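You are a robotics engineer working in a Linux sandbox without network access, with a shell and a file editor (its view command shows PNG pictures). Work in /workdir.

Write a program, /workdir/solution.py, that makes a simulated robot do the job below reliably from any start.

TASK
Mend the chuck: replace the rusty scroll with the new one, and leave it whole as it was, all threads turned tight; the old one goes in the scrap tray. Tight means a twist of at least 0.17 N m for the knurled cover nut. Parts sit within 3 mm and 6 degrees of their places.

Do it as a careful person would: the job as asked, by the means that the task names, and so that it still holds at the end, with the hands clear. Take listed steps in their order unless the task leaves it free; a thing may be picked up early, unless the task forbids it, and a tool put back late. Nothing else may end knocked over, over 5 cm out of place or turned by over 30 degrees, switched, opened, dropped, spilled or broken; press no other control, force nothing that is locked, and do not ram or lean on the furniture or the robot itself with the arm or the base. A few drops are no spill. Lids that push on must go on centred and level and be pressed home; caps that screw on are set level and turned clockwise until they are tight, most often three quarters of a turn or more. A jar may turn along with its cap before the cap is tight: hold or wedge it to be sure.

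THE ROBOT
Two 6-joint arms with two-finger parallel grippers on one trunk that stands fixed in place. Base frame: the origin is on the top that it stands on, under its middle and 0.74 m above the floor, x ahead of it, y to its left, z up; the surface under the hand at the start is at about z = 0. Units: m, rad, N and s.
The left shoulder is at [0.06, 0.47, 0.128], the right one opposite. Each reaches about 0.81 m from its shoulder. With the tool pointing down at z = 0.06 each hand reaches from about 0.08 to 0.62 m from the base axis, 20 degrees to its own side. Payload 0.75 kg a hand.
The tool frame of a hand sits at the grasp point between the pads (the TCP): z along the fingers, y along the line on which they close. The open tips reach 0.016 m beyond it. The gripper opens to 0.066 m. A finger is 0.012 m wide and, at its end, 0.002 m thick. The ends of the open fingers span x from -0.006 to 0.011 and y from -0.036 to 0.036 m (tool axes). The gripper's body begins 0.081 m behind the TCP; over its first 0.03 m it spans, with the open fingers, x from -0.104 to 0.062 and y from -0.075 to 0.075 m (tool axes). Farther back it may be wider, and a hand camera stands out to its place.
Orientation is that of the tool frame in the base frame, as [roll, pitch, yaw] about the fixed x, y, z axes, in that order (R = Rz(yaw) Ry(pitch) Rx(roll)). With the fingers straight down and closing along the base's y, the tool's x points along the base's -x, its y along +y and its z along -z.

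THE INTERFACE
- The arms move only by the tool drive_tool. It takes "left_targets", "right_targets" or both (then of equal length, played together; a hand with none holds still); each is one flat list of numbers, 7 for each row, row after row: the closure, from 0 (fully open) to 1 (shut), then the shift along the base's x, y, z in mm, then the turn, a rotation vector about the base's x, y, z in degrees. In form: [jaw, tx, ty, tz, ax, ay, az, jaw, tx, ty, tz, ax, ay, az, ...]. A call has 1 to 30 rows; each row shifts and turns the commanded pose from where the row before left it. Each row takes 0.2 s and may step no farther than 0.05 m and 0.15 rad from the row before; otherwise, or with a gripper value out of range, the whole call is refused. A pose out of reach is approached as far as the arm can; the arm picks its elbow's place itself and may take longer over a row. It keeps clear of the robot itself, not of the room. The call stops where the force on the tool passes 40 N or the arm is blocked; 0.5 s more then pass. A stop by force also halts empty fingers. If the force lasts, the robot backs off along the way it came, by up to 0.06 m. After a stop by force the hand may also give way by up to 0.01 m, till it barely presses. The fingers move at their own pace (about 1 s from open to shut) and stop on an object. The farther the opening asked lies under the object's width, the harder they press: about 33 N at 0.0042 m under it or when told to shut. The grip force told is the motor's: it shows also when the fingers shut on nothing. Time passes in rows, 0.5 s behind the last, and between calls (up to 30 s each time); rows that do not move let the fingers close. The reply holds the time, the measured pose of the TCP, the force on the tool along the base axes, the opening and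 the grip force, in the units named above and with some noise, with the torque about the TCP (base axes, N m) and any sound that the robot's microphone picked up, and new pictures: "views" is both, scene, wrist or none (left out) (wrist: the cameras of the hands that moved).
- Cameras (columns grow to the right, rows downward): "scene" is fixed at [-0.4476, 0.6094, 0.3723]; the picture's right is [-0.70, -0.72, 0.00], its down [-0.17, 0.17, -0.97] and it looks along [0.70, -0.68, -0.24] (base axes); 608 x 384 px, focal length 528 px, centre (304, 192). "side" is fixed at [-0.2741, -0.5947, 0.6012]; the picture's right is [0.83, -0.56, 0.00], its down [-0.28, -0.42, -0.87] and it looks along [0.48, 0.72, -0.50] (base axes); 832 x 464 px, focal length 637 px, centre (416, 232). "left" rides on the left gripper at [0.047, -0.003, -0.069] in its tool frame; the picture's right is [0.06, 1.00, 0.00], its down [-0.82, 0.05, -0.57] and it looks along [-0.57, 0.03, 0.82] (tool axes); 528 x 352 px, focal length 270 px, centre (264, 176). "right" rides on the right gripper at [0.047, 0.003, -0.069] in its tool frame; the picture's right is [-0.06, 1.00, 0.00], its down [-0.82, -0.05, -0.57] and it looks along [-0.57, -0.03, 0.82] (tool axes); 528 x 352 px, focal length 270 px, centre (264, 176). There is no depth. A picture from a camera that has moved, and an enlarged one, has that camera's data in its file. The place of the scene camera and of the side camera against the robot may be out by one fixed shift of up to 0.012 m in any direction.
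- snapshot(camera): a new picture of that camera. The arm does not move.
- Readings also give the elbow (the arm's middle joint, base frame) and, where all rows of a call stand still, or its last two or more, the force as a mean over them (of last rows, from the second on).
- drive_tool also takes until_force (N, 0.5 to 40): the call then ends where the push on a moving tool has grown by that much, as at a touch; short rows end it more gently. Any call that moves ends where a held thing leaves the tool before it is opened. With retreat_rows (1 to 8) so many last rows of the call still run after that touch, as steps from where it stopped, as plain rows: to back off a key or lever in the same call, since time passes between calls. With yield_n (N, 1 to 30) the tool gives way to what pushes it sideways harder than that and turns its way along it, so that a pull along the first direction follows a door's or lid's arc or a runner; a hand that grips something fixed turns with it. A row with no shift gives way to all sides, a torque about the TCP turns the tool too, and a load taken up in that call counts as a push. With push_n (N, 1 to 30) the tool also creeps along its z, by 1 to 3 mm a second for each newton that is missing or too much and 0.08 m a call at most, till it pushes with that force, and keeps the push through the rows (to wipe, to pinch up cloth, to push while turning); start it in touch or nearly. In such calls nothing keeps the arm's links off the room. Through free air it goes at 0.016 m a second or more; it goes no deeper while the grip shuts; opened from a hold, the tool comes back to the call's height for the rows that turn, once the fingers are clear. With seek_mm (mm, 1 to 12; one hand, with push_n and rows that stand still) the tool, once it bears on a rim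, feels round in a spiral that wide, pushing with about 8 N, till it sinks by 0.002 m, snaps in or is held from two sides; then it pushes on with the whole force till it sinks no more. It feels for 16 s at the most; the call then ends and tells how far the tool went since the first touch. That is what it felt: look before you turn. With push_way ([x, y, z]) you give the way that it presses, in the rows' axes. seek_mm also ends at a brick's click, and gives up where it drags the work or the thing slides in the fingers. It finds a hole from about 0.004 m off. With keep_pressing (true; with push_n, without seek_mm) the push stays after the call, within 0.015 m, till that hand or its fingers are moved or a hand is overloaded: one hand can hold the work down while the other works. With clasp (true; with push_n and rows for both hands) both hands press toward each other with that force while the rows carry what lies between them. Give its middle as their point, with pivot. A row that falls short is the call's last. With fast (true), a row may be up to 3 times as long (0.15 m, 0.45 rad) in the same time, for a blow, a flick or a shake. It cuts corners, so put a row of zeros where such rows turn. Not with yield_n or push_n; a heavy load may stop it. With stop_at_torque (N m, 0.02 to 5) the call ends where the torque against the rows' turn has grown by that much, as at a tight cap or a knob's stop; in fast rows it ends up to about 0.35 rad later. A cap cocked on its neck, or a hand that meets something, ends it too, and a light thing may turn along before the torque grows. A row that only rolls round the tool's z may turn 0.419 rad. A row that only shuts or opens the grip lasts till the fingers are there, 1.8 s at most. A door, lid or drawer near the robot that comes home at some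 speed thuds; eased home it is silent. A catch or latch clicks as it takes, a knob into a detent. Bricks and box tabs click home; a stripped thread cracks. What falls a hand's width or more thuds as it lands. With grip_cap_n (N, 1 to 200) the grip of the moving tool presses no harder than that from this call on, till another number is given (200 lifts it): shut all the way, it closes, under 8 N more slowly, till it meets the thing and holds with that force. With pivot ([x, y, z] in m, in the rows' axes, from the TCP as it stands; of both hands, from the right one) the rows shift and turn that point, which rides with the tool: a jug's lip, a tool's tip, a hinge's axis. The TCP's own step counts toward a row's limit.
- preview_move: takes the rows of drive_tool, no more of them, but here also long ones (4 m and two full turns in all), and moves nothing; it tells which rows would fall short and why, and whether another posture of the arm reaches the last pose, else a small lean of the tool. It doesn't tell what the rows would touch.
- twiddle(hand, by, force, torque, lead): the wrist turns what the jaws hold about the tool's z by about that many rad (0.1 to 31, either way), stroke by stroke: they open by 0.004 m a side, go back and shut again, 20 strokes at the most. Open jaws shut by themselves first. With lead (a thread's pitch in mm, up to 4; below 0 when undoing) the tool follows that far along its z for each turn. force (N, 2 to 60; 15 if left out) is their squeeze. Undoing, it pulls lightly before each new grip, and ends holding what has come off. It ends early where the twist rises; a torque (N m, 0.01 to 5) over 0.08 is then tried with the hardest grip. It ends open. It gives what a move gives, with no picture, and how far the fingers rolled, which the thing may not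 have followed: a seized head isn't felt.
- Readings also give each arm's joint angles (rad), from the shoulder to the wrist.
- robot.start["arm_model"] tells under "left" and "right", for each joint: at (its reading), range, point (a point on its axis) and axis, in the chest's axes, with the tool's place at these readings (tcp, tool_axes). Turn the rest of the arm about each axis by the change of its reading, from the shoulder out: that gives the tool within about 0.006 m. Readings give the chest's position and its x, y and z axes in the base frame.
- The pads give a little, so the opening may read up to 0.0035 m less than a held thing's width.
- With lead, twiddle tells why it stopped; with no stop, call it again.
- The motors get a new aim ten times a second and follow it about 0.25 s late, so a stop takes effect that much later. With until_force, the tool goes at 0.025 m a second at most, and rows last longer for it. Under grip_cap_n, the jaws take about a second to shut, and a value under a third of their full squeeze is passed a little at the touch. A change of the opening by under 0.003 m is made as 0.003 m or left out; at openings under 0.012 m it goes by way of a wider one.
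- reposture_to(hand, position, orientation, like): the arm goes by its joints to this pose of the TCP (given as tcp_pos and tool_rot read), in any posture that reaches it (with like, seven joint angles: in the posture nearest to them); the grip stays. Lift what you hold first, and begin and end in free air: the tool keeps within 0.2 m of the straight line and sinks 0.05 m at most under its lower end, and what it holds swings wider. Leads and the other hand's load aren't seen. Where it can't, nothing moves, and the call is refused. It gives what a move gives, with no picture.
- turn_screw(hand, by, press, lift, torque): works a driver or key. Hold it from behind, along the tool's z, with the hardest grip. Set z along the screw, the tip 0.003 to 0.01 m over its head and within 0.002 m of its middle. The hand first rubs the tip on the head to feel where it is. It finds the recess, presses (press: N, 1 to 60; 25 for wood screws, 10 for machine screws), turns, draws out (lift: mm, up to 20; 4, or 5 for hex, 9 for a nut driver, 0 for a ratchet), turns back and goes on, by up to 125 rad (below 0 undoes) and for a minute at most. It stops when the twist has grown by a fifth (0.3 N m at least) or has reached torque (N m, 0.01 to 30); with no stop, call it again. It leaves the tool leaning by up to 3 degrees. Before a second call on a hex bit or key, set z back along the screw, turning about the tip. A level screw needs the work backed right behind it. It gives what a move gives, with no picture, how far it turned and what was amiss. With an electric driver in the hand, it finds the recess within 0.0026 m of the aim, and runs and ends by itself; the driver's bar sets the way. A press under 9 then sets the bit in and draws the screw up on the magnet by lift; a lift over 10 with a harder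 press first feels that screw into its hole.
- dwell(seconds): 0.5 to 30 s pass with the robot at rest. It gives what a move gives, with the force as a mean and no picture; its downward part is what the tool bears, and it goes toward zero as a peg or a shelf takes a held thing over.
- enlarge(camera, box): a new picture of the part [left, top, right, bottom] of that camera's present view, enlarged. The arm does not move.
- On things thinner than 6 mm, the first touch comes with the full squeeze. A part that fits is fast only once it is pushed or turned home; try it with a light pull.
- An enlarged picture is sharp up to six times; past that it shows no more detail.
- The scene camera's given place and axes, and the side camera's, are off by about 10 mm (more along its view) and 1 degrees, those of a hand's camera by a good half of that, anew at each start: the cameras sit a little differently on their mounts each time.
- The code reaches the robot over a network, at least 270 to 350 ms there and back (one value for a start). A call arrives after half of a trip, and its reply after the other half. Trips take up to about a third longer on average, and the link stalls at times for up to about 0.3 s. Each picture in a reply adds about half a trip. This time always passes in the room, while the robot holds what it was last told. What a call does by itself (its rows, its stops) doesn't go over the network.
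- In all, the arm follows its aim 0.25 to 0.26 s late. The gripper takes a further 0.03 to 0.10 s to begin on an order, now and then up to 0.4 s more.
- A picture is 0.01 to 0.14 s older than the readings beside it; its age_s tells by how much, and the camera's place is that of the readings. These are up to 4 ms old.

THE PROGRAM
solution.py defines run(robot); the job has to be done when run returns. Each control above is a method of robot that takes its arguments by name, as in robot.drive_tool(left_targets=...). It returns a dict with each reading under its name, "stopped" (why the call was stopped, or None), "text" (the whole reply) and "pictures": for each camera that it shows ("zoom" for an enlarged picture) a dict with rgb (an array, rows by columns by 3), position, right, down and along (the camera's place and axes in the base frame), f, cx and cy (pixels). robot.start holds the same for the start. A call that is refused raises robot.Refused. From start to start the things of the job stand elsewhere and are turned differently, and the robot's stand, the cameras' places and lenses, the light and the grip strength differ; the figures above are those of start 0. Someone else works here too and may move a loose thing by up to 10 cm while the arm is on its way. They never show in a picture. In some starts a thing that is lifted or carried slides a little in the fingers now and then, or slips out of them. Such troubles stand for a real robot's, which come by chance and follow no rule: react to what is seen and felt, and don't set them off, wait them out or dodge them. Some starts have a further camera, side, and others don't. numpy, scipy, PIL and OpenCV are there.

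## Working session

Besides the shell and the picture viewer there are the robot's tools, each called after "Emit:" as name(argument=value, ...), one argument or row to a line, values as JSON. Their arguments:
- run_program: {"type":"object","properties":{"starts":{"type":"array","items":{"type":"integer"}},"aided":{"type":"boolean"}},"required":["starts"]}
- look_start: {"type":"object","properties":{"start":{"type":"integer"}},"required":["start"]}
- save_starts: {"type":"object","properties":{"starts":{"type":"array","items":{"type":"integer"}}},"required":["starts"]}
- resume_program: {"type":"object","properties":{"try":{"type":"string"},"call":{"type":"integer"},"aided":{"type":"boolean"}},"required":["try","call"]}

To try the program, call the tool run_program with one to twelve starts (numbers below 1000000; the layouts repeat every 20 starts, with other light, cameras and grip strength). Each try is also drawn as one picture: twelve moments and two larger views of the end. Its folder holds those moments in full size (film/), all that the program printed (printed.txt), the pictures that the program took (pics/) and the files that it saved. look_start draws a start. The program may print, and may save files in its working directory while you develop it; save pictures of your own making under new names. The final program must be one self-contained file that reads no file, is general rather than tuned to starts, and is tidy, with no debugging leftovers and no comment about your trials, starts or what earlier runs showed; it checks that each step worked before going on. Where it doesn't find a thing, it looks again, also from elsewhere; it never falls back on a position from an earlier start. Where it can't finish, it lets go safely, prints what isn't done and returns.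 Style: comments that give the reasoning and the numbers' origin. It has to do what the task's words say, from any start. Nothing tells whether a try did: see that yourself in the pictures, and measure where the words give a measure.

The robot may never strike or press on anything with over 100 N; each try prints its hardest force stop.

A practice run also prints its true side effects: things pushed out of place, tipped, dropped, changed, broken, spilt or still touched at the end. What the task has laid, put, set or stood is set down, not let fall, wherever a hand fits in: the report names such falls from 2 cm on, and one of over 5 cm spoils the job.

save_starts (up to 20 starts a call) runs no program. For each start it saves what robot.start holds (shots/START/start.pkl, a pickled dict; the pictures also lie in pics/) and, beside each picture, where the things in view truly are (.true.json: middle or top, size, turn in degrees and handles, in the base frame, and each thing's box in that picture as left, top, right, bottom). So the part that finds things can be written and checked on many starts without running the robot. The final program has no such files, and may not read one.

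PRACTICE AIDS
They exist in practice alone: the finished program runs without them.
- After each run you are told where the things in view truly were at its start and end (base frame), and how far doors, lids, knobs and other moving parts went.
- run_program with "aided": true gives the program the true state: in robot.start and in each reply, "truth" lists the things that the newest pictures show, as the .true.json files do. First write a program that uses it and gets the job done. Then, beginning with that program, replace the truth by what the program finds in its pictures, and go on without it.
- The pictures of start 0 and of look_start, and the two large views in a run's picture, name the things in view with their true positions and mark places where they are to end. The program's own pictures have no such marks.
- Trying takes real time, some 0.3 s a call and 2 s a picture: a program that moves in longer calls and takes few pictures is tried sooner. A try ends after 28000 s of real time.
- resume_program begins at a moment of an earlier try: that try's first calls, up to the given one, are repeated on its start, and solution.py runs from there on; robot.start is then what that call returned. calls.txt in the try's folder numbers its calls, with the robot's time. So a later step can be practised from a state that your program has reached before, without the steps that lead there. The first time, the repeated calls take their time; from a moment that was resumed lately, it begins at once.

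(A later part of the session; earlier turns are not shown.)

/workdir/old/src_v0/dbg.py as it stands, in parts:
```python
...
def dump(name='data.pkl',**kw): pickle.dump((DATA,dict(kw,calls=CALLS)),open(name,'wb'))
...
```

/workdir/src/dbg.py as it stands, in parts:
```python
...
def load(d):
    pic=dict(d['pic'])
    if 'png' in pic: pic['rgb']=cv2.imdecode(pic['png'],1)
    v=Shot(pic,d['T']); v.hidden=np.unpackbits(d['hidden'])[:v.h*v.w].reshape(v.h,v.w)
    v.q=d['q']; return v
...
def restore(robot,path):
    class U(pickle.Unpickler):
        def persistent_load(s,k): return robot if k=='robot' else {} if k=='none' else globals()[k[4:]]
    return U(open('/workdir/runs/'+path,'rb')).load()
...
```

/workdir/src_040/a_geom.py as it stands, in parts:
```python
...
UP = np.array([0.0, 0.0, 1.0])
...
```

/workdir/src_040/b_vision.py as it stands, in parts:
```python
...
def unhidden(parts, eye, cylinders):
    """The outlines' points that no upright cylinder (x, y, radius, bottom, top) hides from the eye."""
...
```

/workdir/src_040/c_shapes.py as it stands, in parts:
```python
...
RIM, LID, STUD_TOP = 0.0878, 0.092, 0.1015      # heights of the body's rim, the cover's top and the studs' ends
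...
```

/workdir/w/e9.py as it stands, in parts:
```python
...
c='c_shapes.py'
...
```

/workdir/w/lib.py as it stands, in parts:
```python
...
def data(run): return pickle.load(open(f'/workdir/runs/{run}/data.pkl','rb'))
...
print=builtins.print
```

```bash
cd /workdir && sed -n 420,760p src/f_job.py
```

```text
        that is least hampered; else None."""
        heights = ndimage.maximum_filter(self.heights(part), 3)
        choices = []
        for T in self.grasps(hand, part):
            above = hand.within_reach(shifted(T, UP * 0.06), most=0.35)
            T = hand.within_reach(T if above is None else rigid(above[:3, :3], T[:3, 3]), most=0.35)
            if T is None:
                continue
            cost = (self.table.intrusion(heights, T, hand_points(part.opening(T))) - 0.002).clip(0).sum()
            cost += 0.03 * sum(norm(gap(T, B) * np.repeat([30, 1], 3)) < 0.5 for B in self.barred)
            if cost == 0 or part.at_seat:
                return T
            choices.append((cost, T))
        return min(choices, key=lambda choice: choice[0])[1] if choices else None

    def pick(self, hand, part):
        """Grip the part and lift it; False if that fails."""
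        if not part.built_in:
            self.find(hand, part)
        T = self.grasp(hand, part)
        if T is None:
            raise GiveUp(f'the {part.name} is out of reach')
        if part.built_in or norm(gap(hand.tool, T)[3:]) > 0.3:
            hand.set_jaws(part.opening(T))
            self.travel(hand, shifted(T, UP * 0.04))
        if part.built_in and hand is self.left:         # this arm has had fewer sightings
            self.sight_chuck(hand, hand.look(), open_chuck)
        if part.kind is NUT and part.at_seat:
            self.unscrew(part)
        elif hand.descend(T):
            hand.set_jaws(0)
        elif hand.tool[2, 3] > T[2, 3] + 0.002:
            self.barred.append(T)
        if not hand.holds(part):
            return False
        # The pads centre the part, and they square a pinion's shaft.
        held = inv(hand.tool) @ part.pose
        held[1, 3] = 0
        if part.kind is PINION and abs(held[1, 0]) < 0.7:
            shaft = held[:3, 0] * [1, 0, 1] / norm(held[::2, 0])
            across = np.array([0, np.sign(held[1, 1]), 0])
            held[:3, :3] = np.c_[shaft, across, np.cross(shaft, across)]
        hand.load, hand.held = part, held
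        if part.pose[2, 3] < 0.02:
            self.table.bare |= self.table.disc(part.pose[:3, 3], part.kind.radius + 0.008)
        return self.lift(hand)

    def lift(self, hand):
        """Draw the part straight up, in steps that feel for a jam, till it is free; False if it is stuck."""
        part, T = hand.load, hand.tool
        height = 0.022 + part.kind.clear * part.at_seat
        for z in [*np.arange(0.004, height - 0.003, 0.007), height]:
            if hand.move(shifted(T, UP * z)) or hand.force[2] < STUCK:
                hand.touch(T, 0.004)
                return False
        self.measure_held(hand)
        return True

    # Putting down

    @staticmethod
    def let_go(hand, part):
        hand.set_jaws(max(part.kind.opening, min(OPEN, hand.width + 0.008)))
        hand.rise(0.035)

    def release(self, hand):
        """Let go of a part that has been put down: first just a little, so that it settles between the fingers."""
        part = hand.load
        hand.relax()
        part.pose = hand.tool @ hand.held
        hand.set_jaws(hand.width + 0.005)
        hand.drive([STILL] * 4)
        self.let_go(hand, part)

    def set_down(self, hand, rest):
        """Lower the part to this pose till it bears, and let go; False if it met something over 6 mm too early."""
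        self.travel(hand, shifted(rest @ inv(hand.held), UP * 0.025))
        self.measure_held(hand)
        T = rest @ inv(hand.held)
        if hand.descend(shifted(T, UP * 0.008)):
            hand.touch(T, 0.009)
            if hand.tool[2, 3] < T[2, 3] + 0.006:
                self.release(hand)
                return True
        hand.rise(0.03)
        return False

    @staticmethod
    def resting(hand, p, yaw):
        """The pose in which to put the load down at p: as it should lie, or as near to that as the hand can lean."""
        lean = np.clip(-hand.skew - hand.load.kind.pitch, -MOST_LEAN, MOST_LEAN)
        return hand.load.standing(p, (downward(p, yaw, lean) @ hand.held)[:3, :3])

    def free_spot(self, hand, part):
        """The nearest pose on bare table with a low way to it and room for the hand, also to take the part again."""
        k, table, now = part.kind, self.table, hand.tool
        heights = self.heights(part)
        bare = ndimage.binary_closing(table.bare, iterations=2) & (heights < 0.02)
        bare &= ~table.disc(self.chuck[:3, 3], 0.11)
        for other in self.parts:
            if other is not part and other.pose is not None:
                bare &= ~table.disc(other.pose[:3, 3], other.kind.radius)
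        room = ndimage.distance_transform_edt(bare) * table.CELL
        arm = table.cells - hand.shoulder
        reach, inward = norm(arm, axis=2), -np.sign(hand.shoulder[1]) * arm[..., 1]
        heights = ndimage.maximum_filter(heights, 7)
        points = hand_points(k.opening)
        points = points[points[:, 2] < -0.02]       # the tips have their room from the margin

        def rests(p):
            for roll in sorted(np.arange(-2.5, 2.6, 0.5), key=lambda roll: abs(roll - hand.q[5])):
                yield self.resting(hand, p, hand.outward(p) - roll)

        def fits(rest):
            put = rest @ inv(hand.held)
            take = rest @ part.grasp(0) if k is PINION else downward(rest[:3, 3] + k.grip, heading(put) + np.pi)
            return all(table.intrusion(heights, T, points).max() < -0.005 and hand.reaches(T) for T in (put, take))

        # First ask for an open finger's room all round and an easy posture; on a crowded table, for less.
        wishes = ((0.028, 0.21, 0.03, TALL), (0.024, NEAREST, -0.03, TALL), (0.016, 0.17, -0.03, 0.25))
        for margin, nearest, rear, highest in wishes:
            good = (room > k.radius + margin) & (reach > nearest) & (reach < 0.45)
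            good &= (table.cells[..., 0] > rear) & (arm[..., 0] > -inward)
            spots = table.cells[::2, ::2][good[::2, ::2]]
            for p in spots[np.argsort(norm(spots - now[:3, 3], axis=1))]:
                rest = next(filter(fits, rests(p)), None) if good[table.index(p)] else None
                if rest is None:
                    continue
                way = self.way(hand, shifted(rest @ inv(hand.held), UP * 0.025))
                if all(T[2, 3] < highest for T in way if norm(T[:2, 3] - now[:2, 3]) > 0.1):
                    return rest
                good &= ~table.disc(p, 0.025)
        raise GiveUp(f'there is no room to put the {part.name} down')

    def park(self, hand, part):
        rest = self.free_spot(hand, part)
        if not self.set_down(hand, rest):
            self.table.bare &= ~self.table.disc(rest[:3, 3], part.kind.radius + 0.02)
            return False
        part.pose = part.lying(part.pose[:3, 3] * [1, 1, 0], heading(part.pose))
        return True

    def scrap(self):
        self.withdraw(self.right)
        self.find_tray()
        self.carry(self.left, self.old, self.put_in_tray)
        self.withdraw(self.left)

    def put_in_tray(self, hand, part):
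        """Set the part down on the tray's floor. If it meets a wall, or no red shows all round it afterwards
        (in shadow that looks like rust), the tray has been moved: look for it again."""
        if self.set_down(hand, self.resting(hand, self.tray + UP * 0.004, hand.outward(self.tray))):
            shot, p = hand.look(), part.pose[:3, 3]
            (red, seen), (dull_red, _) = (self.table.flatten(shot, colour, 0.01) for colour in ('red', 'rust'))
            around = seen & self.table.disc(p, 0.064) & ~self.table.disc(p, 0.054)
            if (red | dull_red)[around].sum() > 0.8 * around.sum():
                return True
        elif not self.park(hand, part):
            return False
        self.find_tray()
        return False

    # Building in

    @staticmethod
    def home(hand):
        """The tool's pose that puts the load on its seat. A round part is turned to suit the wrist."""
        part = hand.load
        seat = part.seat
        if part.kind in (SCROLL, NUT):
            yaw = hand.outward(seat[:3, 3]) + (STROKE / 2 if part.kind is NUT else 0)
            seat = upright(seat[:3, 3], yaw - heading(hand.tool) - np.pi + heading(hand.tool @ hand.held))
        elif part.kind is COVER:
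            ways = (spun(seat, a) for a in SLOT_ANGLES)
            seat = next((T for T in ways if hand.reaches(T @ inv(hand.held))), seat)
        return shifted(seat, UP * part.kind.landing) @ inv(hand.held)

    def enter(self, hand, part):
        """Put the held part into its seat (a nut: on its thread) and keep hold; False if it stays high."""
        k = part.kind
        self.travel(hand, shifted(self.home(hand), UP * (k.clear + 0.02)))
        self.measure_held(hand)
        T = self.home(hand)
        inward = part.seat[:3, 0] * (k is PINION)
        above = shifted(T, UP * (k.clear + 0.004) + 0.001 * inward)
        if hand.descend(above):
            hand.settle(above, 0.0005)
            if k is PINION:
                # The head is wider than the slot. It goes down 1 mm clear of the wall and is then drawn out
                # against that, which fixes its place along the shaft.
                hand.touch(shifted(T, UP * 0.004 + 0.001 * inward))
                if hand.tool[2, 3] < T[2, 3] + 0.008:
                    hand.settle(shifted(T, UP * 0.002 - 0.0025 * inward), tries=2)
                    hand.touch(depth=0.012)
            else:
                hand.touch(T, 0.006)
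                if hand.tool[2, 3] > T[2, 3] + (0.0007 if k is NUT else 0.002):
                    # It bears on an edge, or has slid in the fingers: feel round for the way in and measure anew.
                    hand.drive([STILL] * 10, push_n=6 if k is NUT else 10, seek_mm=3 if k is NUT else 4)
                    hand.touch(depth=hand.tool[2, 3] - T[2, 3] + 0.006)
                    self.measure_held(hand)
                    T = self.home(hand)
            miss = gap(T, hand.tool)
            if norm(miss[:2]) < 0.004 and miss[2] < (0.003 if k is PINION else 0.0022):
                return True
        hand.move(shifted(T, UP * (k.clear + 0.012)), step=0.005)
        return False

    def insert(self, hand, part):
        if not self.enter(hand, part):
            return False
        self.release(hand)
        return self.seated(hand, part)

    # The nuts. The wrist turns them stroke by stroke. Between the strokes the fingers go up over the nut, as there is
    # no room to swing them past the cover's hub, and they come down on the stud's axis again.

    def regrip(self, nut, height, roll):
        """Let go of the nut, which stands so high over its seat, turn the wrist to this angle and grip it again."""
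        hand = self.right

        def pose(above):
            return downward(nut.seat[:3, 3] + UP * (height + NUT.grip[2] + above), heading(hand.tool) + np.pi)
        for _ in range(3):
            hand.set_jaws(NUT.opening)
            hand.move(pose(0.003), pose(0.026))
            hand.roll(roll - hand.q[5])
            if hand.descend(pose(0)):
                hand.set_jaws(0)
                if hand.holds(nut):
                    return True
        return False

    def stroke(self, nut, turned, angle, **options):
        """Grip the nut, which stands so many rad off its seat, and turn it; gives the new count and if it stopped."""
        hand = self.right
        if not self.regrip(nut, np.clip(turned * PITCH, 0, THREAD), -math.copysign(STROKE / 2, angle)):
            return turned, False
        before = hand.q[5]
        stopped = hand.roll(angle, **options)
        return turned - (hand.q[5] - before), stopped

    @staticmethod
    def holds_down(hand):
        """Pull lightly: a nut that is on its thread holds the hand down, a loose one comes along."""
        T = hand.tool
        for z in (0.004, 0.007, 0.01):
            hand.move(shifted(T, UP * z))
            if hand.force[2] < PULL:
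                break
        return hand.tool[2, 3] < T[2, 3] + 0.003

    def unscrew(self, nut):
        """Turn the nut till it is off its thread, and keep hold of it. A tight one is first broken loose slowly.
        From its seat the turns are counted; a nut that was found on its stud is tried after each stroke."""
        hand = self.right
        turned = np.clip(nut.pose[2, 3] - nut.seat[2, 3] - 0.003, 0, THREAD - 0.002) / PITCH
        tight = turned == 0
        for _ in range(16):
            if tight:
                turned, tight = self.stroke(nut, 0, -0.5, step=0.1)[0], False
            else:
                turned, tight = self.stroke(nut, turned, -STROKE, stop_at_torque=0.15)
            if not hand.holds(nut):
                return
            z = hand.tool[2, 3]
            counted_off = turned * PITCH > THREAD + 0.0001 and not tight
            if counted_off if nut.built_in else not self.holds_down(hand):
                nut.pose = shifted(nut.seat, UP * (THREAD + hand.tool[2, 3] - z))
                return
        raise GiveUp(f'the {nut.name} does not come off')

    def screw_on(self, hand, nut):
        """Start the nut with one stroke, make sure that it has taken the thread, run it down and tighten it."""
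        if not self.enter(hand, nut):
            return False
        before = hand.q[5]
        hand.roll(STROKE / 2 - before, stop_at_torque=0.12)
        if not self.holds_down(hand):
            return False
        hand.load, nut.pose = None, nut.seat.copy()
        drag = self.run_down(nut, THREAD / PITCH - (hand.q[5] - before))
        tight = drag is not None and self.tighten(nut, drag)
        self.let_go(hand, nut)
        return tight and self.seated(hand, nut)

    def run_down(self, nut, turned):
        """Turn the nut till it bears, slowly in the last stroke. Gives the torque that the wrist's own friction
        reads on a free nut, or None if the nut did not stop within half a turn of its seat."""
        hand, drags = self.right, []
        for _ in range(11):
            step = 0.38 if turned > STROKE + 1 else 0.13
            turned, stopped = self.stroke(nut, turned, STROKE, step=step, stop_at_torque=0.12)
            if not hand.holds(nut):
                break
            if not stopped:
                drags.append(hand.torque[2])
            elif turned < np.pi and drags:
                return np.median(drags)
        return None

    def tighten(self, nut, drag):
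        """Turn on in small steps till the pads slide on the knurl, which is at 0.2 to 0.35 N m. The second highest
        reading counts, against noise, and up to three new grips aim at half as much again as is asked."""
        hand, twists, reached = self.right, [], 0
        for _ in range(4):
            if reached > 1.5 * TIGHT or not self.regrip(nut, 0, 0):
                break
            for _ in range(9):
                hand.roll(0.05)
                twists.append(hand.torque[2] - drag)
            reached = sorted(twists)[-2]
        return reached > TIGHT

    def leave(self):
        """Put down whatever is still held, on a free spot or else straight down, and take both hands away."""
        for hand in (self.right, self.left):
            with contextlib.suppress(GiveUp, Slipped):
                if hand.load:
                    self.park(hand, hand.load)
            with contextlib.suppress(Slipped):
                if hand.load:
                    hand.touch(depth=hand.tool[2, 3])
            if hand.closure == 1:
                hand.set_jaws(min(OPEN, hand.width + 0.016))
            self.withdraw(hand)


def run(robot):
    job = Job(robot)
    steps = job.steps()
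    try:
        while steps:
            steps[0][1]()
            steps.pop(0)
        print('The chuck is whole again with the new scroll, and the rusty one is in the scrap tray.')
    except (GiveUp, robot.Refused) as reason:
        print(f'Stopped: {reason}. Not done:', '; '.join(description for description, _ in steps))
    with contextlib.suppress(robot.Refused):
        job.leave()
```

```bash
cd /workdir && cat src/dbg.py w/x_inj.py w/lib.py w/t_nut.py w/sum.sh w/show.py
```

```text
import pickle,builtins,os,traceback,time
np.set_printoptions(precision=4,suppress=True,linewidth=220)
DATA=[]; CALLS=[]; rad=math.radians; STATE={'t':0,'truth':[],'depth':0}
def draw(v,shape,T,im=None,k=1,col=(0,255,0)):
    if im is None:
        im=cv2.resize(v.rgb[...,::-1],None,fx=k,fy=k,interpolation=cv2.INTER_CUBIC)
    P,n,off,ok=measure(v,shape,T,2.5)
    for u,g in zip(v.project(P),ok&(abs(off)<0.8)):
        cv2.circle(im,tuple(((u+.5)*k-.5).round().astype(int).tolist()),0 if k<2 else 1,col if g else (0,0,255),-1)
    return im
def load(d):
    pic=dict(d['pic'])
    if 'png' in pic: pic['rgb']=cv2.imdecode(pic['png'],1)
    v=Shot(pic,d['T']); v.hidden=np.unpackbits(d['hidden'])[:v.h*v.w].reshape(v.h,v.w)
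    v.q=d['q']; return v
def mm(x): return np.r_[np.array(x[:3])*1000,np.degrees(x[3:])].round(1)
def P3(T): return None if T is None else '[%.1f %.1f %.1f y%.0f t%.1f]'%(*T[:3,3]*1000,np.degrees(heading(T)),np.degrees(tilt(T)))
class Counted:
    def __init__(s,robot,n=0): s.r=robot; s.n=n; s.start=robot.start; s.Refused=robot.Refused
    def __getattr__(s,name):
        f=getattr(s.r,name)
        def g(**kw):
            s.n+=1; r=f(**kw); CALLS.append((name,kw,{k:v for k,v in r.items() if k not in('pictures','text','truth')}))
            STATE['t']=r.get('t',STATE['t']); STATE['n']=s.n
            if r.get('pictures'): STATE['truth']=r.get('truth',[])
            if r.get('heard'): log('HEARD',r['heard'])
            st=r.get('stopped')
            if st and not any(w in st for w in ('sank','grown','touch','torque','as much as was asked')): log('STOP',st[:110])
            return r
        return g
class _P(pickle.Pickler):
    def persistent_id(s,o):
        if isinstance(o,Counted): return 'robot'
        if isinstance(o,Kind): return 'cls:'+[k for k,v in globals().items() if v is o and k.isupper()][0]
        if isinstance(o,type) and globals().get(o.__name__) is o and o.__module__==Counted.__module__: return 'cls:'+o.__name__
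        if isinstance(o,dict) and 'pictures' in o and o.get('pictures'): return 'none'
def restore(robot,path):
    class U(pickle.Unpickler):
        def persistent_load(s,k): return robot if k=='robot' else {} if k=='none' else globals()[k[4:]]
    return U(open('/workdir/runs/'+path,'rb')).load()
_log=None
def log(*a):
    if _log: builtins.print('%5.0f #%d'%(STATE['t'],STATE.get('n',0)),' '*STATE['depth'],*a,file=_log,flush=True)
def print(*a): log(*a); builtins.print(*a)
def truth_of(name,T):
    if name.split()[-1] in ('nut','pinion'): name=name.split()[-1]
    t=[t for t in STATE['truth'] if name in t['name'] and 'centre' in t]
    if not t or T is None: return ''
    t=min(t,key=lambda t:norm(np.array(t['centre'])-T[:3,3])); return 'true %s y%.0f t%.0f'%((np.array(t['centre'])*1000).round().astype(int),t['yaw'],t['tilt'])
def hook(cls,name,after):
    f=getattr(cls,name)
    def g(*a,**k):
        STATE['depth']+=1
        try: r=f(*a,**k)
        finally: STATE['depth']-=1
        m=after(r,*a,**k)
        if m: log(name,m)
        return r
    setattr(cls,name,staticmethod(g) if isinstance(cls.__dict__[name],staticmethod) else g)
FITS=[]
def _looked(v,h,box=None):
    DATA.append(dict(tag=traceback.extract_stack()[-3].name,t=STATE['t'],side=h.side,pic=dict(png=cv2.imencode('.png',v.rgb)[1],f=v.f,cx=v.centre[0]+.5,cy=v.centre[1]+.5),T=v.T,hidden=np.packbits(v.hidden),q=v.q,tool=h.tool,width=h.width,truth=STATE['truth'],mount=h.mount,held=h.held,load=h.load and h.load.name)); FITS.clear()
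def _fitted(r,f,*a,**k): FITS.append(f); del FITS[:-40]
def _best(): 
    if not FITS: return 'nofit'
    f=max(FITS,key=lambda f:f.score); return 'pic%d s%.2f/%d'%(len(DATA)-1,f.score,f.points)
def _pose(part,T):
    if T is not None and DATA: DATA[-1].update(part=part.name,fit=T)
    return P3(T)+' '+truth_of(part.name,T) if T is not None else ''
def install():
    hook(Hand,'look',_looked); hook(Fit,'__init__',_fitted)
    hook(Hand,'sight_fingers',lambda r,h,w:'%s n%d %s'%(h.side,len(h.finger_sightings),_best()))
    hook(Hand,'add_sighting',lambda r,h,v,f,C:'%s pic%d s%.2f/%d was %s'%(h.side,len(DATA)-1,f.score,f.points,mm(gap(C,f.T))))
    hook(Job,'sight_chuck',lambda r,j,h,v,*a:None if h.sightings and h.sightings[-1][0] is v.q else 'FAIL '+_best())
    hook(Job,'inspect',lambda r,j,h,p,g:'%s %s %s %s d%s'%(p.name,'ok' if r else 'FAIL',_best(),_pose(p,p.pose if r else g),mm(gap(g,p.pose))[:3] if r else ''))
    hook(Job,'measure_held',lambda r,h:'%s rel %s %.1f %s'%(_best(),(h.held[:3,3]*1000).round(1),np.degrees(math.asin(h.held[0,2])),_pose(h.load,h.tool@h.held)))
    hook(Job,'find_tray',lambda r,j:'%s %s'%(j.tray,truth_of('scrap tray',upright(j.tray))))
    hook(Job,'free_spot',lambda r,j,h,p:P3(r))
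    hook(Job,'lift',lambda r,j,h:None if r else 'STUCK')
    hook(Job,'set_down',lambda r,j,h,T:None if r else 'FAIL')
    hook(Job,'enter',lambda r,j,h,p:'ok' if r else 'FAIL')
    hook(Job,'stroke',lambda r,j,n,t,a,**k:'%.1f->%.2f %s Tz %.2f e%s F%s'%(a,r[0],'STOP' if r[1] else '',j.right.torque[2],((j.right.tool[:3,3]-n.seat[:3,3])*1000).round(1),j.right.force.round()) if r[1] or abs(a)<1 or VERBOSE else None)
    hook(Hand,'touch',lambda r,h,T=None,depth=0:'e%s F%s'%('' if T is None else mm(gap(T,h.tool))[:3],h.force))
    hook(Job,'tighten',lambda r,j,n,drag:'drag %.2f Tz %s'%(drag,[c[2]['right_torque'][2] for c in CALLS[-11:-2]])+('' if r else ' FAIL'))
    hook(Job,'seated',lambda r,h,p:'%s %s %s d%s %s'%(p.name,'ok' if r else 'FAIL',_best(),(gap(p.seat,max(FITS,key=lambda f:f.score).T)[:3]@p.seat[:3,:3]*1000).round(1),truth_of(p.name,p.seat)))
    hook(Job,'pick',lambda r,j,h,p:None if r else 'FAIL w%.4f g%.0f'%(h.width,h.grip))
    hook(Job,'screw_on',lambda r,j,*a:None if r else 'FAIL')
    f0=Job.holds_down
    def hd(h):
        T=h.tool; r=f0(h); log('holds_down','ok' if r else 'FAIL',mm(gap(T,h.tool))[:3],h.force); return r
    Job.holds_down=staticmethod(hd)
    f1=Job.release
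    def rel(j,h):
        T=h.tool; st=h.strain.copy(); n=len(CALLS); f1(j,h); P=[np.array(c[2][h.side+'_tcp_pos']) for c in CALLS[n-4:n+4] if c[0]=='drive_tool'][-5:]
        log('release strain',(st*1000).round(),'relax',((P[1]-P[0])*1000).round(1),'open',((P[4]-P[1])*1000).round(1))
    Job.release=rel
    hook(Job,'regrip',lambda r,j,*a:None if r else 'FAIL')
    hook(Job,'run_down',lambda r,j,*a:None if r is not None else 'FAIL')
    hook(Job,'put_in_tray',lambda r,j,*a:None if r else 'FAIL')
    hook(Hand,'descend',lambda r,h,T:None if r else 'FAIL e%s F%s'%(mm(gap(T,h.tool)),h.force))
VERBOSE=False; RESUME=None; LAST=99
def finish(job):
    pickle.dump((DATA,dict(calls=CALLS,bare=job.table.bare,heights=job.heights())),open('data.pkl','wb'))
def run(robot):
    global _log
    _log=open('log.txt','w'); install(); robot=Counted(robot); first=0; t0=time.time()
    if RESUME: robot.n,first,job=restore(robot,RESUME)
    else: job=Job(robot)
    try:
        for i,(name,step) in enumerate(job.steps()):
            if i<first or i>LAST: continue
            _P(open(f'cp_{i}.pkl','wb')).dump((robot.n,i,job)); log('==',i,name,'cp call',robot.n)
            step()
            if i<2: h=(job.right,job.left)[i]; log('errors',np.degrees(h.errors[:6]).round(1),mm(h.errors[6:12]),(h.errors[12:]*1000).round(1),P3(job.chuck))
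        job.leave(); print('DONE %.0fs real, %.0f cpu'%(time.time()-t0,time.process_time()))
    except GiveUp as e: print('GIVEUP in',i,name,':',e); job.leave()
    except Exception: print('CRASH in',i,name,traceback.format_exc()[-700:])
    finish(job)
# practice only: let go of the carried part at random low moments
import random
INJ={'job':None,'n':{}}; RATE=(0.006,0.018)
_init=Job.__init__
def init(self,robot): _init(self,robot); INJ['job']=self; random.seed(int(self.right.q.sum()*1e6)+int(robot.start['pictures']['right']['rgb'].sum()))
Job.__init__=init
_drive=Hand.drive
def drive(self,steps,**o):
    job=INJ['job']; part=self.load
    if part and not o and self.closure==1 and INJ['n'].get(id(part),0)<2:
        T=self.tool; H=None
        for k,s in enumerate(steps):
            T=nudged(T,s); P=T@self.held; low=apply(P,part.kind.hull)[:,2].min()
            d=norm(P[:2,3]-job.chuck[:2,3]); over=d<0.0625
            floor=(part.seat[2,3]-0.008*(part.kind is PINION)+part.kind.landing if norm(P[:2,3]-part.seat[:2,3])<0.006 else 0.088) if over else 0
            if s[:3].any() and 0.006<low-floor<0.048 and random.random()<RATE[int(d<0.12)]:
                INJ['n'][id(part)]=INJ['n'].get(id(part),0)+1
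                log('INJECT',part.name,'at r%.0f seat%.0f fall%.0f'%(d*1000,norm(P[:2,3]-part.seat[:2,3])*1000,(low-floor)*1000))
                a=[[1.0,*(s[:3]*1000),*np.degrees(s[3:])] for s in steps[:k+1]][-60:]
                while len(a)>26: self.take(self.robot.drive_tool(**{self.side+'_targets':[float(x) for r in a[:26] for x in r]})); a=a[26:]
                j=max(0,1-(self.width+0.008)/0.066)
                a+=[[j,0,0,0,0,0,0]]*3
                self.take(self.robot.drive_tool(**{self.side+'_targets':[float(x) for r in a for x in r]}))
                self.take(self.robot.drive_tool(**{self.side+'_targets':[j,0,0,0,0,0,0]*2}))
                return _drive(self,[np.zeros(6)]*2)
    return _drive(self,steps,**o)
Hand.drive=drive
import sys,glob; sys.path.insert(0,'/workdir/w')
from mont import mont
for f in sorted(glob.glob('/workdir/src/[a-f]_*.py'))+['/workdir/src/dbg.py']: exec(compile(open(f).read(),f,'exec'))
def data(run): return pickle.load(open(f'/workdir/runs/{run}/data.pkl','rb'))
KINDS={'nut':NUT,'cover':COVER,'pinion':PINION,'new scroll':SCROLL,'rusty scroll':SCROLL}
print=builtins.print
exec(open('/workdir/w/lib.py').read())
from multiprocessing import Pool
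import os
def contrast(shot,colour,points):
    uv=np.clip(shot.project(points),-5000,5000); c=uv.mean(0); out=[]; done=shot.hidden>0
    for k in (0.9,1.2,1.7):
        m=cv2.fillConvexPoly(np.zeros_like(shot.hidden),cv2.convexHull((c+(uv-c)*k).round().astype(np.int32)),1)>0
        r=m&~done; done=done|m; out.append(shot.colours[colour][r].sum()/max(r.sum(),1))
    return out[0],out[2]
def one(run):
    run=run.split('/')[-1]
    if not os.path.exists(f'/workdir/runs/{run}/cp_10.pkl'): return []
    D,x=data(run); n,i,job=restore(None,run+'/cp_10.pkl'); job.table.bare=x['bare']; out=[]
    cov=[t for d in D[:6] for t in d['truth'] if 'cover' in t['name'] and 'nut' not in t['name']][0]['centre']
    off=job.chuck[:3,3]-np.round(np.array(cov)*[1,1,0]/0.01)*0.01
    for p in job.parts: p.pose=None
    part=job.nuts[0]; k=NUT; heights=job.heights(part)
    for i,d in enumerate(D):
        if d['tag'] not in ('find','inspect') or d['side']!='right' or (d['tag']=='inspect' and d.get('part','nut').split()[-1]!='nut'): continue
        shot=load(d); nuts=[(np.array(t['centre'])+off,t['tilt']) for t in d['truth'] if 'nut' in t['name']]
        for floor in (0,LID):
            for p in job.table.blobs(shot,'grey',floor+0.012,*k.blob):
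                p=p+UP*floor; on=norm(p[:2]-job.chuck[:2,3])<0.065
                if on!=(floor>0) or heights[job.table.index(p)]>floor+2*k.radius+0.01: continue
                fits=[Fit(shot,part.outline(T),T,[0.006]*3+[0.02,0.02,0.2],MEDIUM) for T in part.ways_to_lie(p)]
                f=job.likeliest(fits); c=apply(f.T,UP*0.008)
                dist,tl=min([(norm(c[:2]-q[:2])+(abs(q[2]-floor-0.01)>0.03),t) for q,t in nuts] or [(1,0)])
                out.append(dict(run=run,i=i,tag=d['tag'],floor=floor,p=p,T=f.T,score=f.score,points=f.points,dist=dist,tilt=tl,con=contrast(shot,'grey',apply(f.T,k.hull)),up=(fits[0].score,fits[1].score,max(g.score*(g.points>50) for g in fits[2:])),rng=norm(c-shot.eye)))
    return out
if __name__=='__main__':
    runs=sorted(glob.glob('/workdir/runs/04[023]_*'))
    R=[r for o in Pool(8).map(one,runs,1) for r in o]; pickle.dump(R,open('/tmp/nut.pkl','wb')); print(len(R))
#!/bin/bash
# usage: sum.sh 029
for d in /workdir/runs/$1_*; do echo "--- $(basename $d)"; grep -E 'INJECT|FAIL|STOP stop|STUCK|HEARD|slipped|GIVEUP|CRASH|DONE|The ' $d/log.txt | grep -v 'sight_chuck FAIL' | cut -c1-${2:-150}; done
exec(open('/workdir/w/lib.py').read())
def show(items,out,cols=3,scale=0.84):
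    ims=[]
    for run,ids in items:
        D,x=data(run)
        for i in ids:
            d=D[i]; im=cv2.imdecode(d['pic']['png'],1)[...,::-1].copy(); im=cv2.resize(im,(528,352))
            cv2.putText(im,'%s %d %s z%.0f'%(run[-3:],i,d['tag'],d['tool'][2,3]*1000),(5,18),0,0.55,(0,255,255),2); ims.append(cv2.resize(im,None,fx=scale,fy=scale,interpolation=cv2.INTER_AREA))
    while len(ims)%cols: ims.append(ims[0]*0)
    cv2.imwrite(out,np.vstack([np.hstack(ims[i:i+cols]) for i in range(0,len(ims),cols)]))
if __name__=='__main__':
    show([(a.split(':')[0],[int(i) for i in a.split(':')[1].split(',')]) for a in sys.argv[1:]],'/workdir/w/show.png')
```

```bash
cd /workdir && cat > w/t_nut2.py <<'E'
exec(open('/workdir/w/lib.py').read())
R=pickle.load(open('/tmp/nut.pkl','rb'))
print(len(R))
import collections
false=[r for r in R if r['dist']>0.012]; true=[r for r in R if r['dist']<=0.012]
for name,S in (('true',true),('false',false)):
  for floor in (0,LID):
    for tag in ('find','inspect'):
        s=[r for r in S if r['floor']==floor and r['tag']==tag]
        if not s: continue
        A=np.array([(r['score'],r['points'],r['con'][0],r['con'][1],r['rng'],*r['up']) for r in s])
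        print(name,floor,tag,len(s),'pass now',sum((A[:,0]>0.68)&(A[:,1]>50)))
        for q in (0,10,50,90,100): print('   ',q,np.percentile(A,q,axis=0).round(2))
E
python3 w/t_nut2.py; grep -n "" runs/043_start400/log.txt | sed -n '/INJECT.*nut/,$p' | tail -50 | cut -c1-170
```

```text
1208
true 0 find 67 pass now 67
    0 [ 0.69 51.    0.69  0.    0.36  0.32  0.39  0.56]
    10 [  0.74 104.     0.79   0.     0.38   0.54   0.47   0.62]
    50 [  0.99 104.     0.92   0.     0.42   0.99   0.56   0.72]
    90 [  1.   154.2    1.     0.     0.49   1.     0.68   0.79]
    100 [  1.   166.     1.     0.26   0.58   1.     0.93   0.95]
true 0 inspect 170 pass now 142
    0 [ 0.42 51.    0.43  0.    0.12  0.18  0.3   0.37]
    10 [  0.63 104.     0.78   0.     0.13   0.46   0.35   0.45]
    50 [  0.81 104.     0.94   0.     0.14   0.81   0.42   0.51]
    90 [  0.94 104.     0.98   0.     0.22   0.95   0.51   0.63]
    100 [  1.   176.     1.     0.47   0.33   1.     0.6    0.86]
true 0.092 find 20 pass now 17
    0 [ 0.64 60.    0.75  0.    0.26  0.34  0.42  0.58]
    10 [ 0.65 72.3   0.77  0.01  0.27  0.48  0.44  0.63]
    50 [  0.9  104.     0.95   0.05   0.3    0.94   0.54   0.69]
    90 [  1.   146.5    1.     0.1    0.42   1.     0.63   0.76]
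    100 [  1.   153.     1.     0.44   0.43   1.     0.67   0.81]
true 0.092 inspect 39 pass now 17
    0 [ 0.43 65.    0.7   0.    0.11  0.16  0.17  0.42]
    10 [ 0.49 89.4   0.86  0.    0.12  0.29  0.27  0.45]
    50 [  0.65 104.     0.98   0.09   0.13   0.51   0.41   0.52]
    90 [  0.87 136.4    1.     0.25   0.15   0.87   0.5    0.59]
    100 [  0.96 154.     1.     0.69   0.19   0.96   0.57   0.68]
false 0 find 434 pass now 52
    0 [ 0.18 51.    0.08  0.    0.35  0.    0.06  0.18]
    10 [ 0.42 81.    0.48  0.1   0.38  0.21  0.24  0.42]
    50 [  0.56 156.     0.91   0.44   0.45   0.36   0.38   0.56]
    90 [  0.69 167.     1.     0.68   0.6    0.51   0.49   0.69]
    100 [  1.   177.     1.     1.     0.7    1.     0.67   0.89]
false 0 inspect 439 pass now 21
    0 [ 0.1  51.    0.24  0.    0.13  0.    0.01  0.1 ]
    10 [ 0.37 72.    0.63  0.03  0.16  0.16  0.19  0.37]
    50 [  0.49 138.     0.94   0.43   0.24   0.26   0.28   0.49]
    90 [  0.63 166.     1.     0.69   0.32   0.42   0.41   0.63]
    100 [  0.86 177.     1.     1.     0.74   0.86   0.63   0.78]
false 0.092 find 27 pass now 2
    0 [ 0.39 81.    0.35  0.    0.27  0.26  0.21  0.39]
    10 [  0.46 128.6    0.35   0.     0.28   0.28   0.27   0.46]
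    50 [  0.55 152.     0.65   0.06   0.31   0.37   0.39   0.55]
    90 [  0.63 166.     1.     0.49   0.4    0.48   0.44   0.62]
    100 [  0.82 168.     1.     0.7    0.49   0.63   0.45   0.82]
false 0.092 inspect 12 pass now 0
    0 [ 0.38 54.    0.37  0.    0.12  0.23  0.21  0.38]
    10 [ 0.39 60.3   0.44  0.    0.12  0.23  0.22  0.39]
    50 [ 0.48 85.    0.66  0.03  0.14  0.28  0.26  0.48]
    90 [  0.54 151.2    0.97   0.47   0.19   0.32   0.29   0.54]
    100 [  0.62 163.     1.     0.64   0.19   0.38   0.34   0.62]
119: 1298 #784   inspect first pinion ok pic60 s0.96/91 [232.5 -344.5 8.0 y152 t3.2] true [ 221 -340    9] y70 t93 d[-0.7 -1.9 -1.2]
120: 1314 #798    measure_held pic61 s0.72/58 rel [-16.5   0.3   9.3] -0.1 [233.0 -344.6 31.3 y152 t3.2] true [ 222 -340   31] y70 t93
121: 1323 #801   measure_held pic62 s0.61/59 rel [-16.9  -0.3  10.4] -0.2 [220.1 -5.4 123.5 y-177 t0.8] true [225  -1 125] y90 t90
122: 1334 #811   touch e[-0.  -0.3  0.6] F[-0.6  0.2  2.8]
123: 1338 #815   touch e F[-2.4  0.2  9.2]
124: 1338 #815  enter ok
125: 1345 #820  release strain [-6.  1. -6. -3.  3.  2.] relax [-0.1  0.   0.1] open [ 0.6  0.7 -1.5]
126: 1345 #821  seated first pinion ok pic63 s0.50/90 d[-0.6 -0.2 -1.5] true [227   0  77] y90 t90
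127: 1345 #821  == 12 fit the second pinion cp call 821
128: 1360 #825   inspect second pinion ok pic64 s0.96/90 [330.4 -334.5 6.7 y-59 t2.8] true [ 319 -334    9] y-141 t93 d[ 1.4  0.6 -2.4]
129: 1372 #837    measure_held pic65 s0.77/57 rel [-16.5   0.1  10. ] -0.1 [330.1 -334.2 29.3 y-58 t2.7] true [ 318 -334   30] y-142 t93
130: 1383 #840   measure_held pic66 s0.66/58 rel [-16.5   0.1   9.8] -0.2 [133.7 38.2 115.1 y-57 t1.1] true [140  47 116] y-147 t91
131: 1407 #863   touch e[ 0.3 -0.  -1.7] F[0.9 2.6 2.4]
132: 1412 #868   touch e F[0.4 1.1 9.9]
133: 1412 #868  enter ok
134: 1419 #873  release strain [-0.  2. 14.  2. -7.  1.] relax [0.  0.1 0. ] open [-0.2  2.9 -0.8]
135: 1419 #874  seated second pinion ok pic67 s0.64/90 d[-1.   0.5 -1.5] true [142  50  77] y-150 t90
136: 1419 #874  == 13 fit the third pinion cp call 874
137: 1433 #878   inspect third pinion ok pic68 s0.96/90 [432.4 -393.6 5.6 y96 t2.7] true [ 418 -399    9] y173 t93 d[-0.9  6.6 -3.5]
138: 1446 #890    measure_held pic69 s0.84/58 rel [-16.8  -0.3   8.6] -0.1 [432.8 -393.7 29.5 y96 t2.6] true [ 418 -398   32] y172 t93
139: 1457 #893   measure_held pic70 s0.58/60 rel [-17.6  -0.4  11. ] -0.3 [139.6 -56.0 123.7 y63 t0.3] true [141 -48 125] y157 t88
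140: 1469 #904   touch e[-0.  -0.2 -0.4] F[ 0.  -1.5  2.2]
141: 1474 #909   touch e F[2.6 7.1 9.7]
142: 1474 #909  enter ok
143: 1481 #914  release strain [ 0.  5. 12.  6. 13.  2.] relax [-0.1  0.   0.1] open [-0.3  0.9 -0.3]
144: 1481 #915  seated third pinion ok pic71 s0.68/90 d[ 0.1  0.3 -1.3] true [142 -50  77] y150 t90
145: 1481 #915  == 14 fit the cover cp call 915
146: 1487 #918   inspect cover ok pic72 s0.88/164 [127.5 -239.7 1.1 y14 t0.1] true [ 121 -231   12] y-79 t0 d[ 0.  -0.1  1.1]
147: 1500 #930    measure_held pic73 s0.88/148 rel [ 2.5  0.  23. ] 0.1 [128.3 -238.5 22.9 y14 t0.2] true [ 122 -230   34] y-79 t0
148: 1503 #931   STOP stopped in row 5 (right hand): the held thing left the tool; the commanded pose is now the measured one
149: 1503 #931  The cover slipped out of the fingers; looking for it.
150: 1509 #936   inspect cover FAIL pic74 s0.19/156 [135.6 -201.9 0.0 y13 t0.0] true [ 122 -230   12] y-77 t0 d
151: 1525 #942   inspect cover ok pic76 s0.89/167 [128.6 -239.3 1.0 y16 t0.1] true [ 122 -230   12] y-77 t0 d[-0.5  1.5  0.8]
152: 1539 #955    measure_held pic77 s0.90/146 rel [ 2.3  0.1 22.8] 0.2 [129.2 -239.6 22.8 y16 t0.2] true [ 123 -231   34] y-77 t0
153: 1546 #957   measure_held pic78 s0.87/147 rel [ 2.3  0.1 22.8] 0.2 [166.8 -8.1 118.3 y3 t0.6] true [171   0 130] y-90 t0
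154: 1564 #974   touch e[-0.3  0.5 -0. ] F[1.4 2.9 9.9]
155: 1564 #974  enter ok
156: 1571 #979  release strain [ 0.  3.  0.  1. -6. -3.] relax [ 0.  -0.1  0. ] open [-0.9 -0.6  0.1]
157: 1571 #980  seated cover ok pic79 s0.73/168 d[ 0.   0.2 -0.6] true [170   0 100] y-90 t0
158: 1571 #980  == 15 screw on and tighten the first nut cp call 980
159: 1577 #983   inspect first nut ok pic80 s0.74/104 [278.4 -134.8 -2.4 y20 t0.1] true [ 276 -133    8] y49 t0 d[-0.2 -0.3 -2.4]
160: 1594 #997    measure_held pic81 s0.63/75 rel [ 0.6 -0.  18.6] -2.1 [278.7 -134.2 22.7 y20 t1.8] true [ 277 -132   32] y49 t1
161: 1594 #997    INJECT first nut at r49 seat15 fall33
162: 1608 #1001  The first nut slipped out of the fingers; looking for it.
163: 1629 #1009   inspect first nut ok pic83 s0.73/104 [198.0 28.7 88.9 y-117 t0.2] true [204  34 100] y-84 t0 d[  1.5  -1.5 -12.6]
164: 1650 #1018   descend FAIL e[-0.4  0.6 12.7  1.2 -0.3  0.4] F[-1.6 -6.1 14. ]
165: 1650 #1018  pick FAIL w0.0425 g0
166: 1683 #1027   inspect first nut FAIL pic85 s0.59/162 [198.0 28.7 88.9 y-117 t0.2] true [204  33 100] y-84 t0 d
167: 1693 #1030   inspect first nut FAIL pic86 s0.69/59 [469.5 372.5 6.5 y115 t56.3] true [204  33 100] y-84 t0 d
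168: 1727 #1035  GIVEUP in 15 screw on and tighten the first nut : the right arm is held up on its way
```

```bash
cd /workdir && for s in 406 415; do echo "-- $s"; grep -n "" runs/043_start$s/log.txt | sed -n '/== 15/,$p' | tail -32 | cut -c1-170; done
cat > w/t_nut3.py <<'E'
exec(open('/workdir/w/lib.py').read())
R=pickle.load(open('/tmp/nut.pkl','rb'))
for run in sorted({r['run'] for r in R}):
    D,x=data(run); n,i,job=restore(None,run+'/cp_10.pkl'); c=job.chuck[:3,3]
    for r in R:
        if r['run']==run:
            eye=D[r['i']]['T'][:3,3]; r['eye']=eye; r['c']=c
            r['vis']=r['floor']>0 or len(unhidden([np.array([r['p']+UP*0.012])],eye,[(*c[:2],0.066,0,STUD_TOP+0.006)]))>0
pickle.dump(R,open('/tmp/nut2.pkl','wb'))
E
python3 w/t_nut3.py
```

```text
-- 406
132: 1372 #876  == 15 screw on and tighten the first nut cp call 876
133: 1378 #879   inspect first nut ok pic67 s0.62/104 [239.3 -186.1 -0.4 y-32 t0.2] true [ 254 -191    8] y-60 t0 d[-0.5 -0.1 -0.4]
134: 1395 #894    measure_held pic68 s0.76/74 rel [ 1.6  0.  18.4] 1.1 [239.4 -186.0 23.1 y-32 t1.4] true [ 254 -191   31] y-60 t0
135: 1395 #894    INJECT first nut at r46 seat18 fall37
136: 1408 #898  The first nut slipped out of the fingers; looking for it.
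137: 1439 #909   inspect first nut FAIL pic71 s0.39/118 [183.8 -16.4 101.5 y131 t0.0] true [206 -26 100] y106 t0 d
138: 1457 #915   inspect first nut FAIL pic73 s0.62/104 [185.2 -21.7 92.0 y-0 t0.2] true [206 -26 100] y106 t0 d
139: 1486 #921    STOP stopped in row 30 (right hand): the arm was blocked; the commanded pose is now the measured one
140: 1494 #924   inspect first nut FAIL pic75 s0.41/142 [306.4 -243.0 6.4 y-16 t55.1] true [ 125 -200    8] y-45 t0 d
141: 1517 #927   inspect first nut FAIL pic76 s0.43/157 [320.3 -192.6 6.5 y-14 t55.4] true [ 125 -200    8] y-45 t0 d
142: 1532 #930   inspect first nut FAIL pic77 s0.53/104 [187.8 -24.2 92.0 y0 t0.0] true [206 -26 100] y106 t0 d
143: 1566 #939   inspect first nut FAIL pic80 s0.46/127 [116.5 -108.9 11.8 y145 t90.2] true [  46 -160    8] y17 t0 d
144: 1582 #943   inspect first nut FAIL pic81 s0.46/149 [313.9 -239.7 6.4 y-17 t55.2] true [ 125 -200    8] y-45 t0 d
145: 1604 #947   inspect first nut FAIL pic82 s0.56/104 [188.6 -21.6 92.0 y0 t0.3] true [206 -26 100] y106 t0 d
146: 1632 #954   inspect first nut FAIL pic84 s0.34/160 [202.9 63.1 6.5 y-127 t55.9] true [206 -26 100] y106 t0 d
147: 1657 #958   inspect first nut FAIL pic85 s0.54/63 [187.7 -19.4 92.0 y0 t0.3] true [206 -26 100] y106 t0 d
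148: 1684 #965   inspect first nut FAIL pic87 s0.44/153 [308.2 -233.9 6.7 y-18 t57.4] true [ 125 -200    8] y-45 t0 d
149: 1704 #968   inspect first nut FAIL pic88 s0.53/104 [188.1 -20.7 92.1 y0 t0.7] true [206 -26 100] y106 t0 d
150: 1761 #980   inspect first nut FAIL pic91 s0.32/71 [405.6 -36.3 11.7 y156 t89.0] true [206 -26 100] y106 t0 d
151: 1791 #988   inspect first nut FAIL pic93 s0.66/160 [151.1 63.8 6.5 y-44 t56.1] true [206 -26 100] y106 t0 d
152: 1824 #995   inspect first nut FAIL pic95 s0.56/104 [196.5 -22.1 103.8 y-10 t90.0] true [206 -26 100] y106 t0 d
153: 1846 #999  GIVEUP in 15 screw on and tighten the first nut : the first nut is not in sight
-- 415
132: 1406 #833  == 15 screw on and tighten the first nut cp call 833
133: 1413 #836   inspect first nut ok pic63 s0.74/104 [32.5 -191.1 -0.8 y9 t0.0] true [  43 -190    8] y29 t0 d[ 0.8  0.2 -0.8]
134: 1426 #848    measure_held pic64 s0.65/75 rel [ 0.6 -0.  18.8] -1.7 [32.5 -191.1 23.0 y9 t1.6] true [  43 -190   31] y29 t0
135: 1426 #848    INJECT first nut at r16 seat66 fall40
136: 1437 #851  The first nut slipped out of the fingers; looking for it.
137: 1448 #856   inspect first nut FAIL pic65 s0.52/69 [135.3 -93.1 101.5 y101 t0.0] true [118 -88 105] y47 t153 d
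138: 1477 #862   inspect first nut FAIL pic67 s0.55/127 [110.7 -88.5 98.5 y174 t56.0] true [118 -88 105] y47 t153 d
139: 1494 #865   inspect first nut FAIL pic68 s0.86/44 [441.2 150.0 11.8 y-133 t90.1] true [118 -88 105] y47 t153 d
140: 1528 #871   inspect first nut FAIL pic70 s0.65/31 [226.6 -122.1 11.7 y3 t88.9] true [118 -88 105] y47 t153 d
141: 1552 #875   inspect first nut FAIL pic71 s0.60/104 [106.9 -82.5 92.1 y0 t0.6] true [118 -88 105] y47 t153 d
142: 1601 #885   inspect first nut FAIL pic74 s0.50/145 [323.8 -266.5 6.4 y5 t55.2] true [ 295 -343    8] y-120 t0 d
143: 1658 #896   inspect first nut ok pic77 s0.62/160 [315.4 -130.8 10.2 y179 t102.8] true [ 295 -343    8] y-120 t0 d[-3.3 -2.  -1.7]
144: 1668 #903  pick FAIL w0.0000 g23
145: 1675 #908   inspect first nut FAIL pic78 s0.59/160 [315.4 -130.8 10.2 y179 t102.8] true [ 295 -343    8] y-120 t0 d
146: 1719 #919   inspect first nut FAIL pic81 s0.42/128 [-24.0 -74.2 6.5 y44 t56.1] true [118 -88 105] y47 t153 d
147: 1737 #923   inspect first nut FAIL pic82 s0.30/133 [32.7 -379.4 11.8 y-170 t90.0] true [ 246 -365    8] y-129 t0 d
148: 1737 #923   inspect first nut FAIL pic82 s0.69/124 [458.7 173.8 11.9 y-8 t90.6] true [118 -88 105] y47 t153 d
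149: 1777 #930   inspect first nut FAIL pic84 s0.53/166 [102.5 -83.8 92.0 y0 t0.2] true [118 -88 105] y47 t153 d
150: 1827 #940   inspect first nut FAIL pic87 s0.52/162 [213.6 -7.8 11.8 y-65 t90.0] true [118 -88 105] y47 t153 d
151: 1864 #948   inspect first nut FAIL pic89 s0.59/66 [-24.5 64.9 6.5 y-28 t56.3] true [118 -88 105] y47 t153 d
152: 1896 #955   inspect first nut FAIL pic91 s0.54/90 [106.3 -79.7 103.7 y-83 t89.6] true [118 -88 105] y47 t153 d
153: 1927 #962   inspect first nut FAIL pic93 s0.46/141 [335.5 -125.5 6.5 y-10 t56.5] true [ 295 -343    8] y-120 t0 d
154: 1942 #965   inspect first nut FAIL pic94 s0.47/164 [333.8 -307.2 6.5 y3 t55.8] true [ 295 -343    8] y-120 t0 d
155: 2001 #976   inspect first nut FAIL pic97 s0.64/96 [113.8 -95.3 103.9 y26 t90.5] true [118 -88 105] y47 t153 d
156: 2041 #986   inspect first nut FAIL pic100 s0.52/130 [240.4 -168.2 11.7 y-172 t89.1] true [118 -88 105] y47 t153 d
157: 2070 #993   inspect first nut FAIL pic102 s0.43/129 [351.9 -357.4 6.5 y93 t56.1] true [ 295 -343    8] y-120 t0 d
158: 2070 #993  GIVEUP in 15 screw on and tighten the first nut : the first nut is not in sight
```

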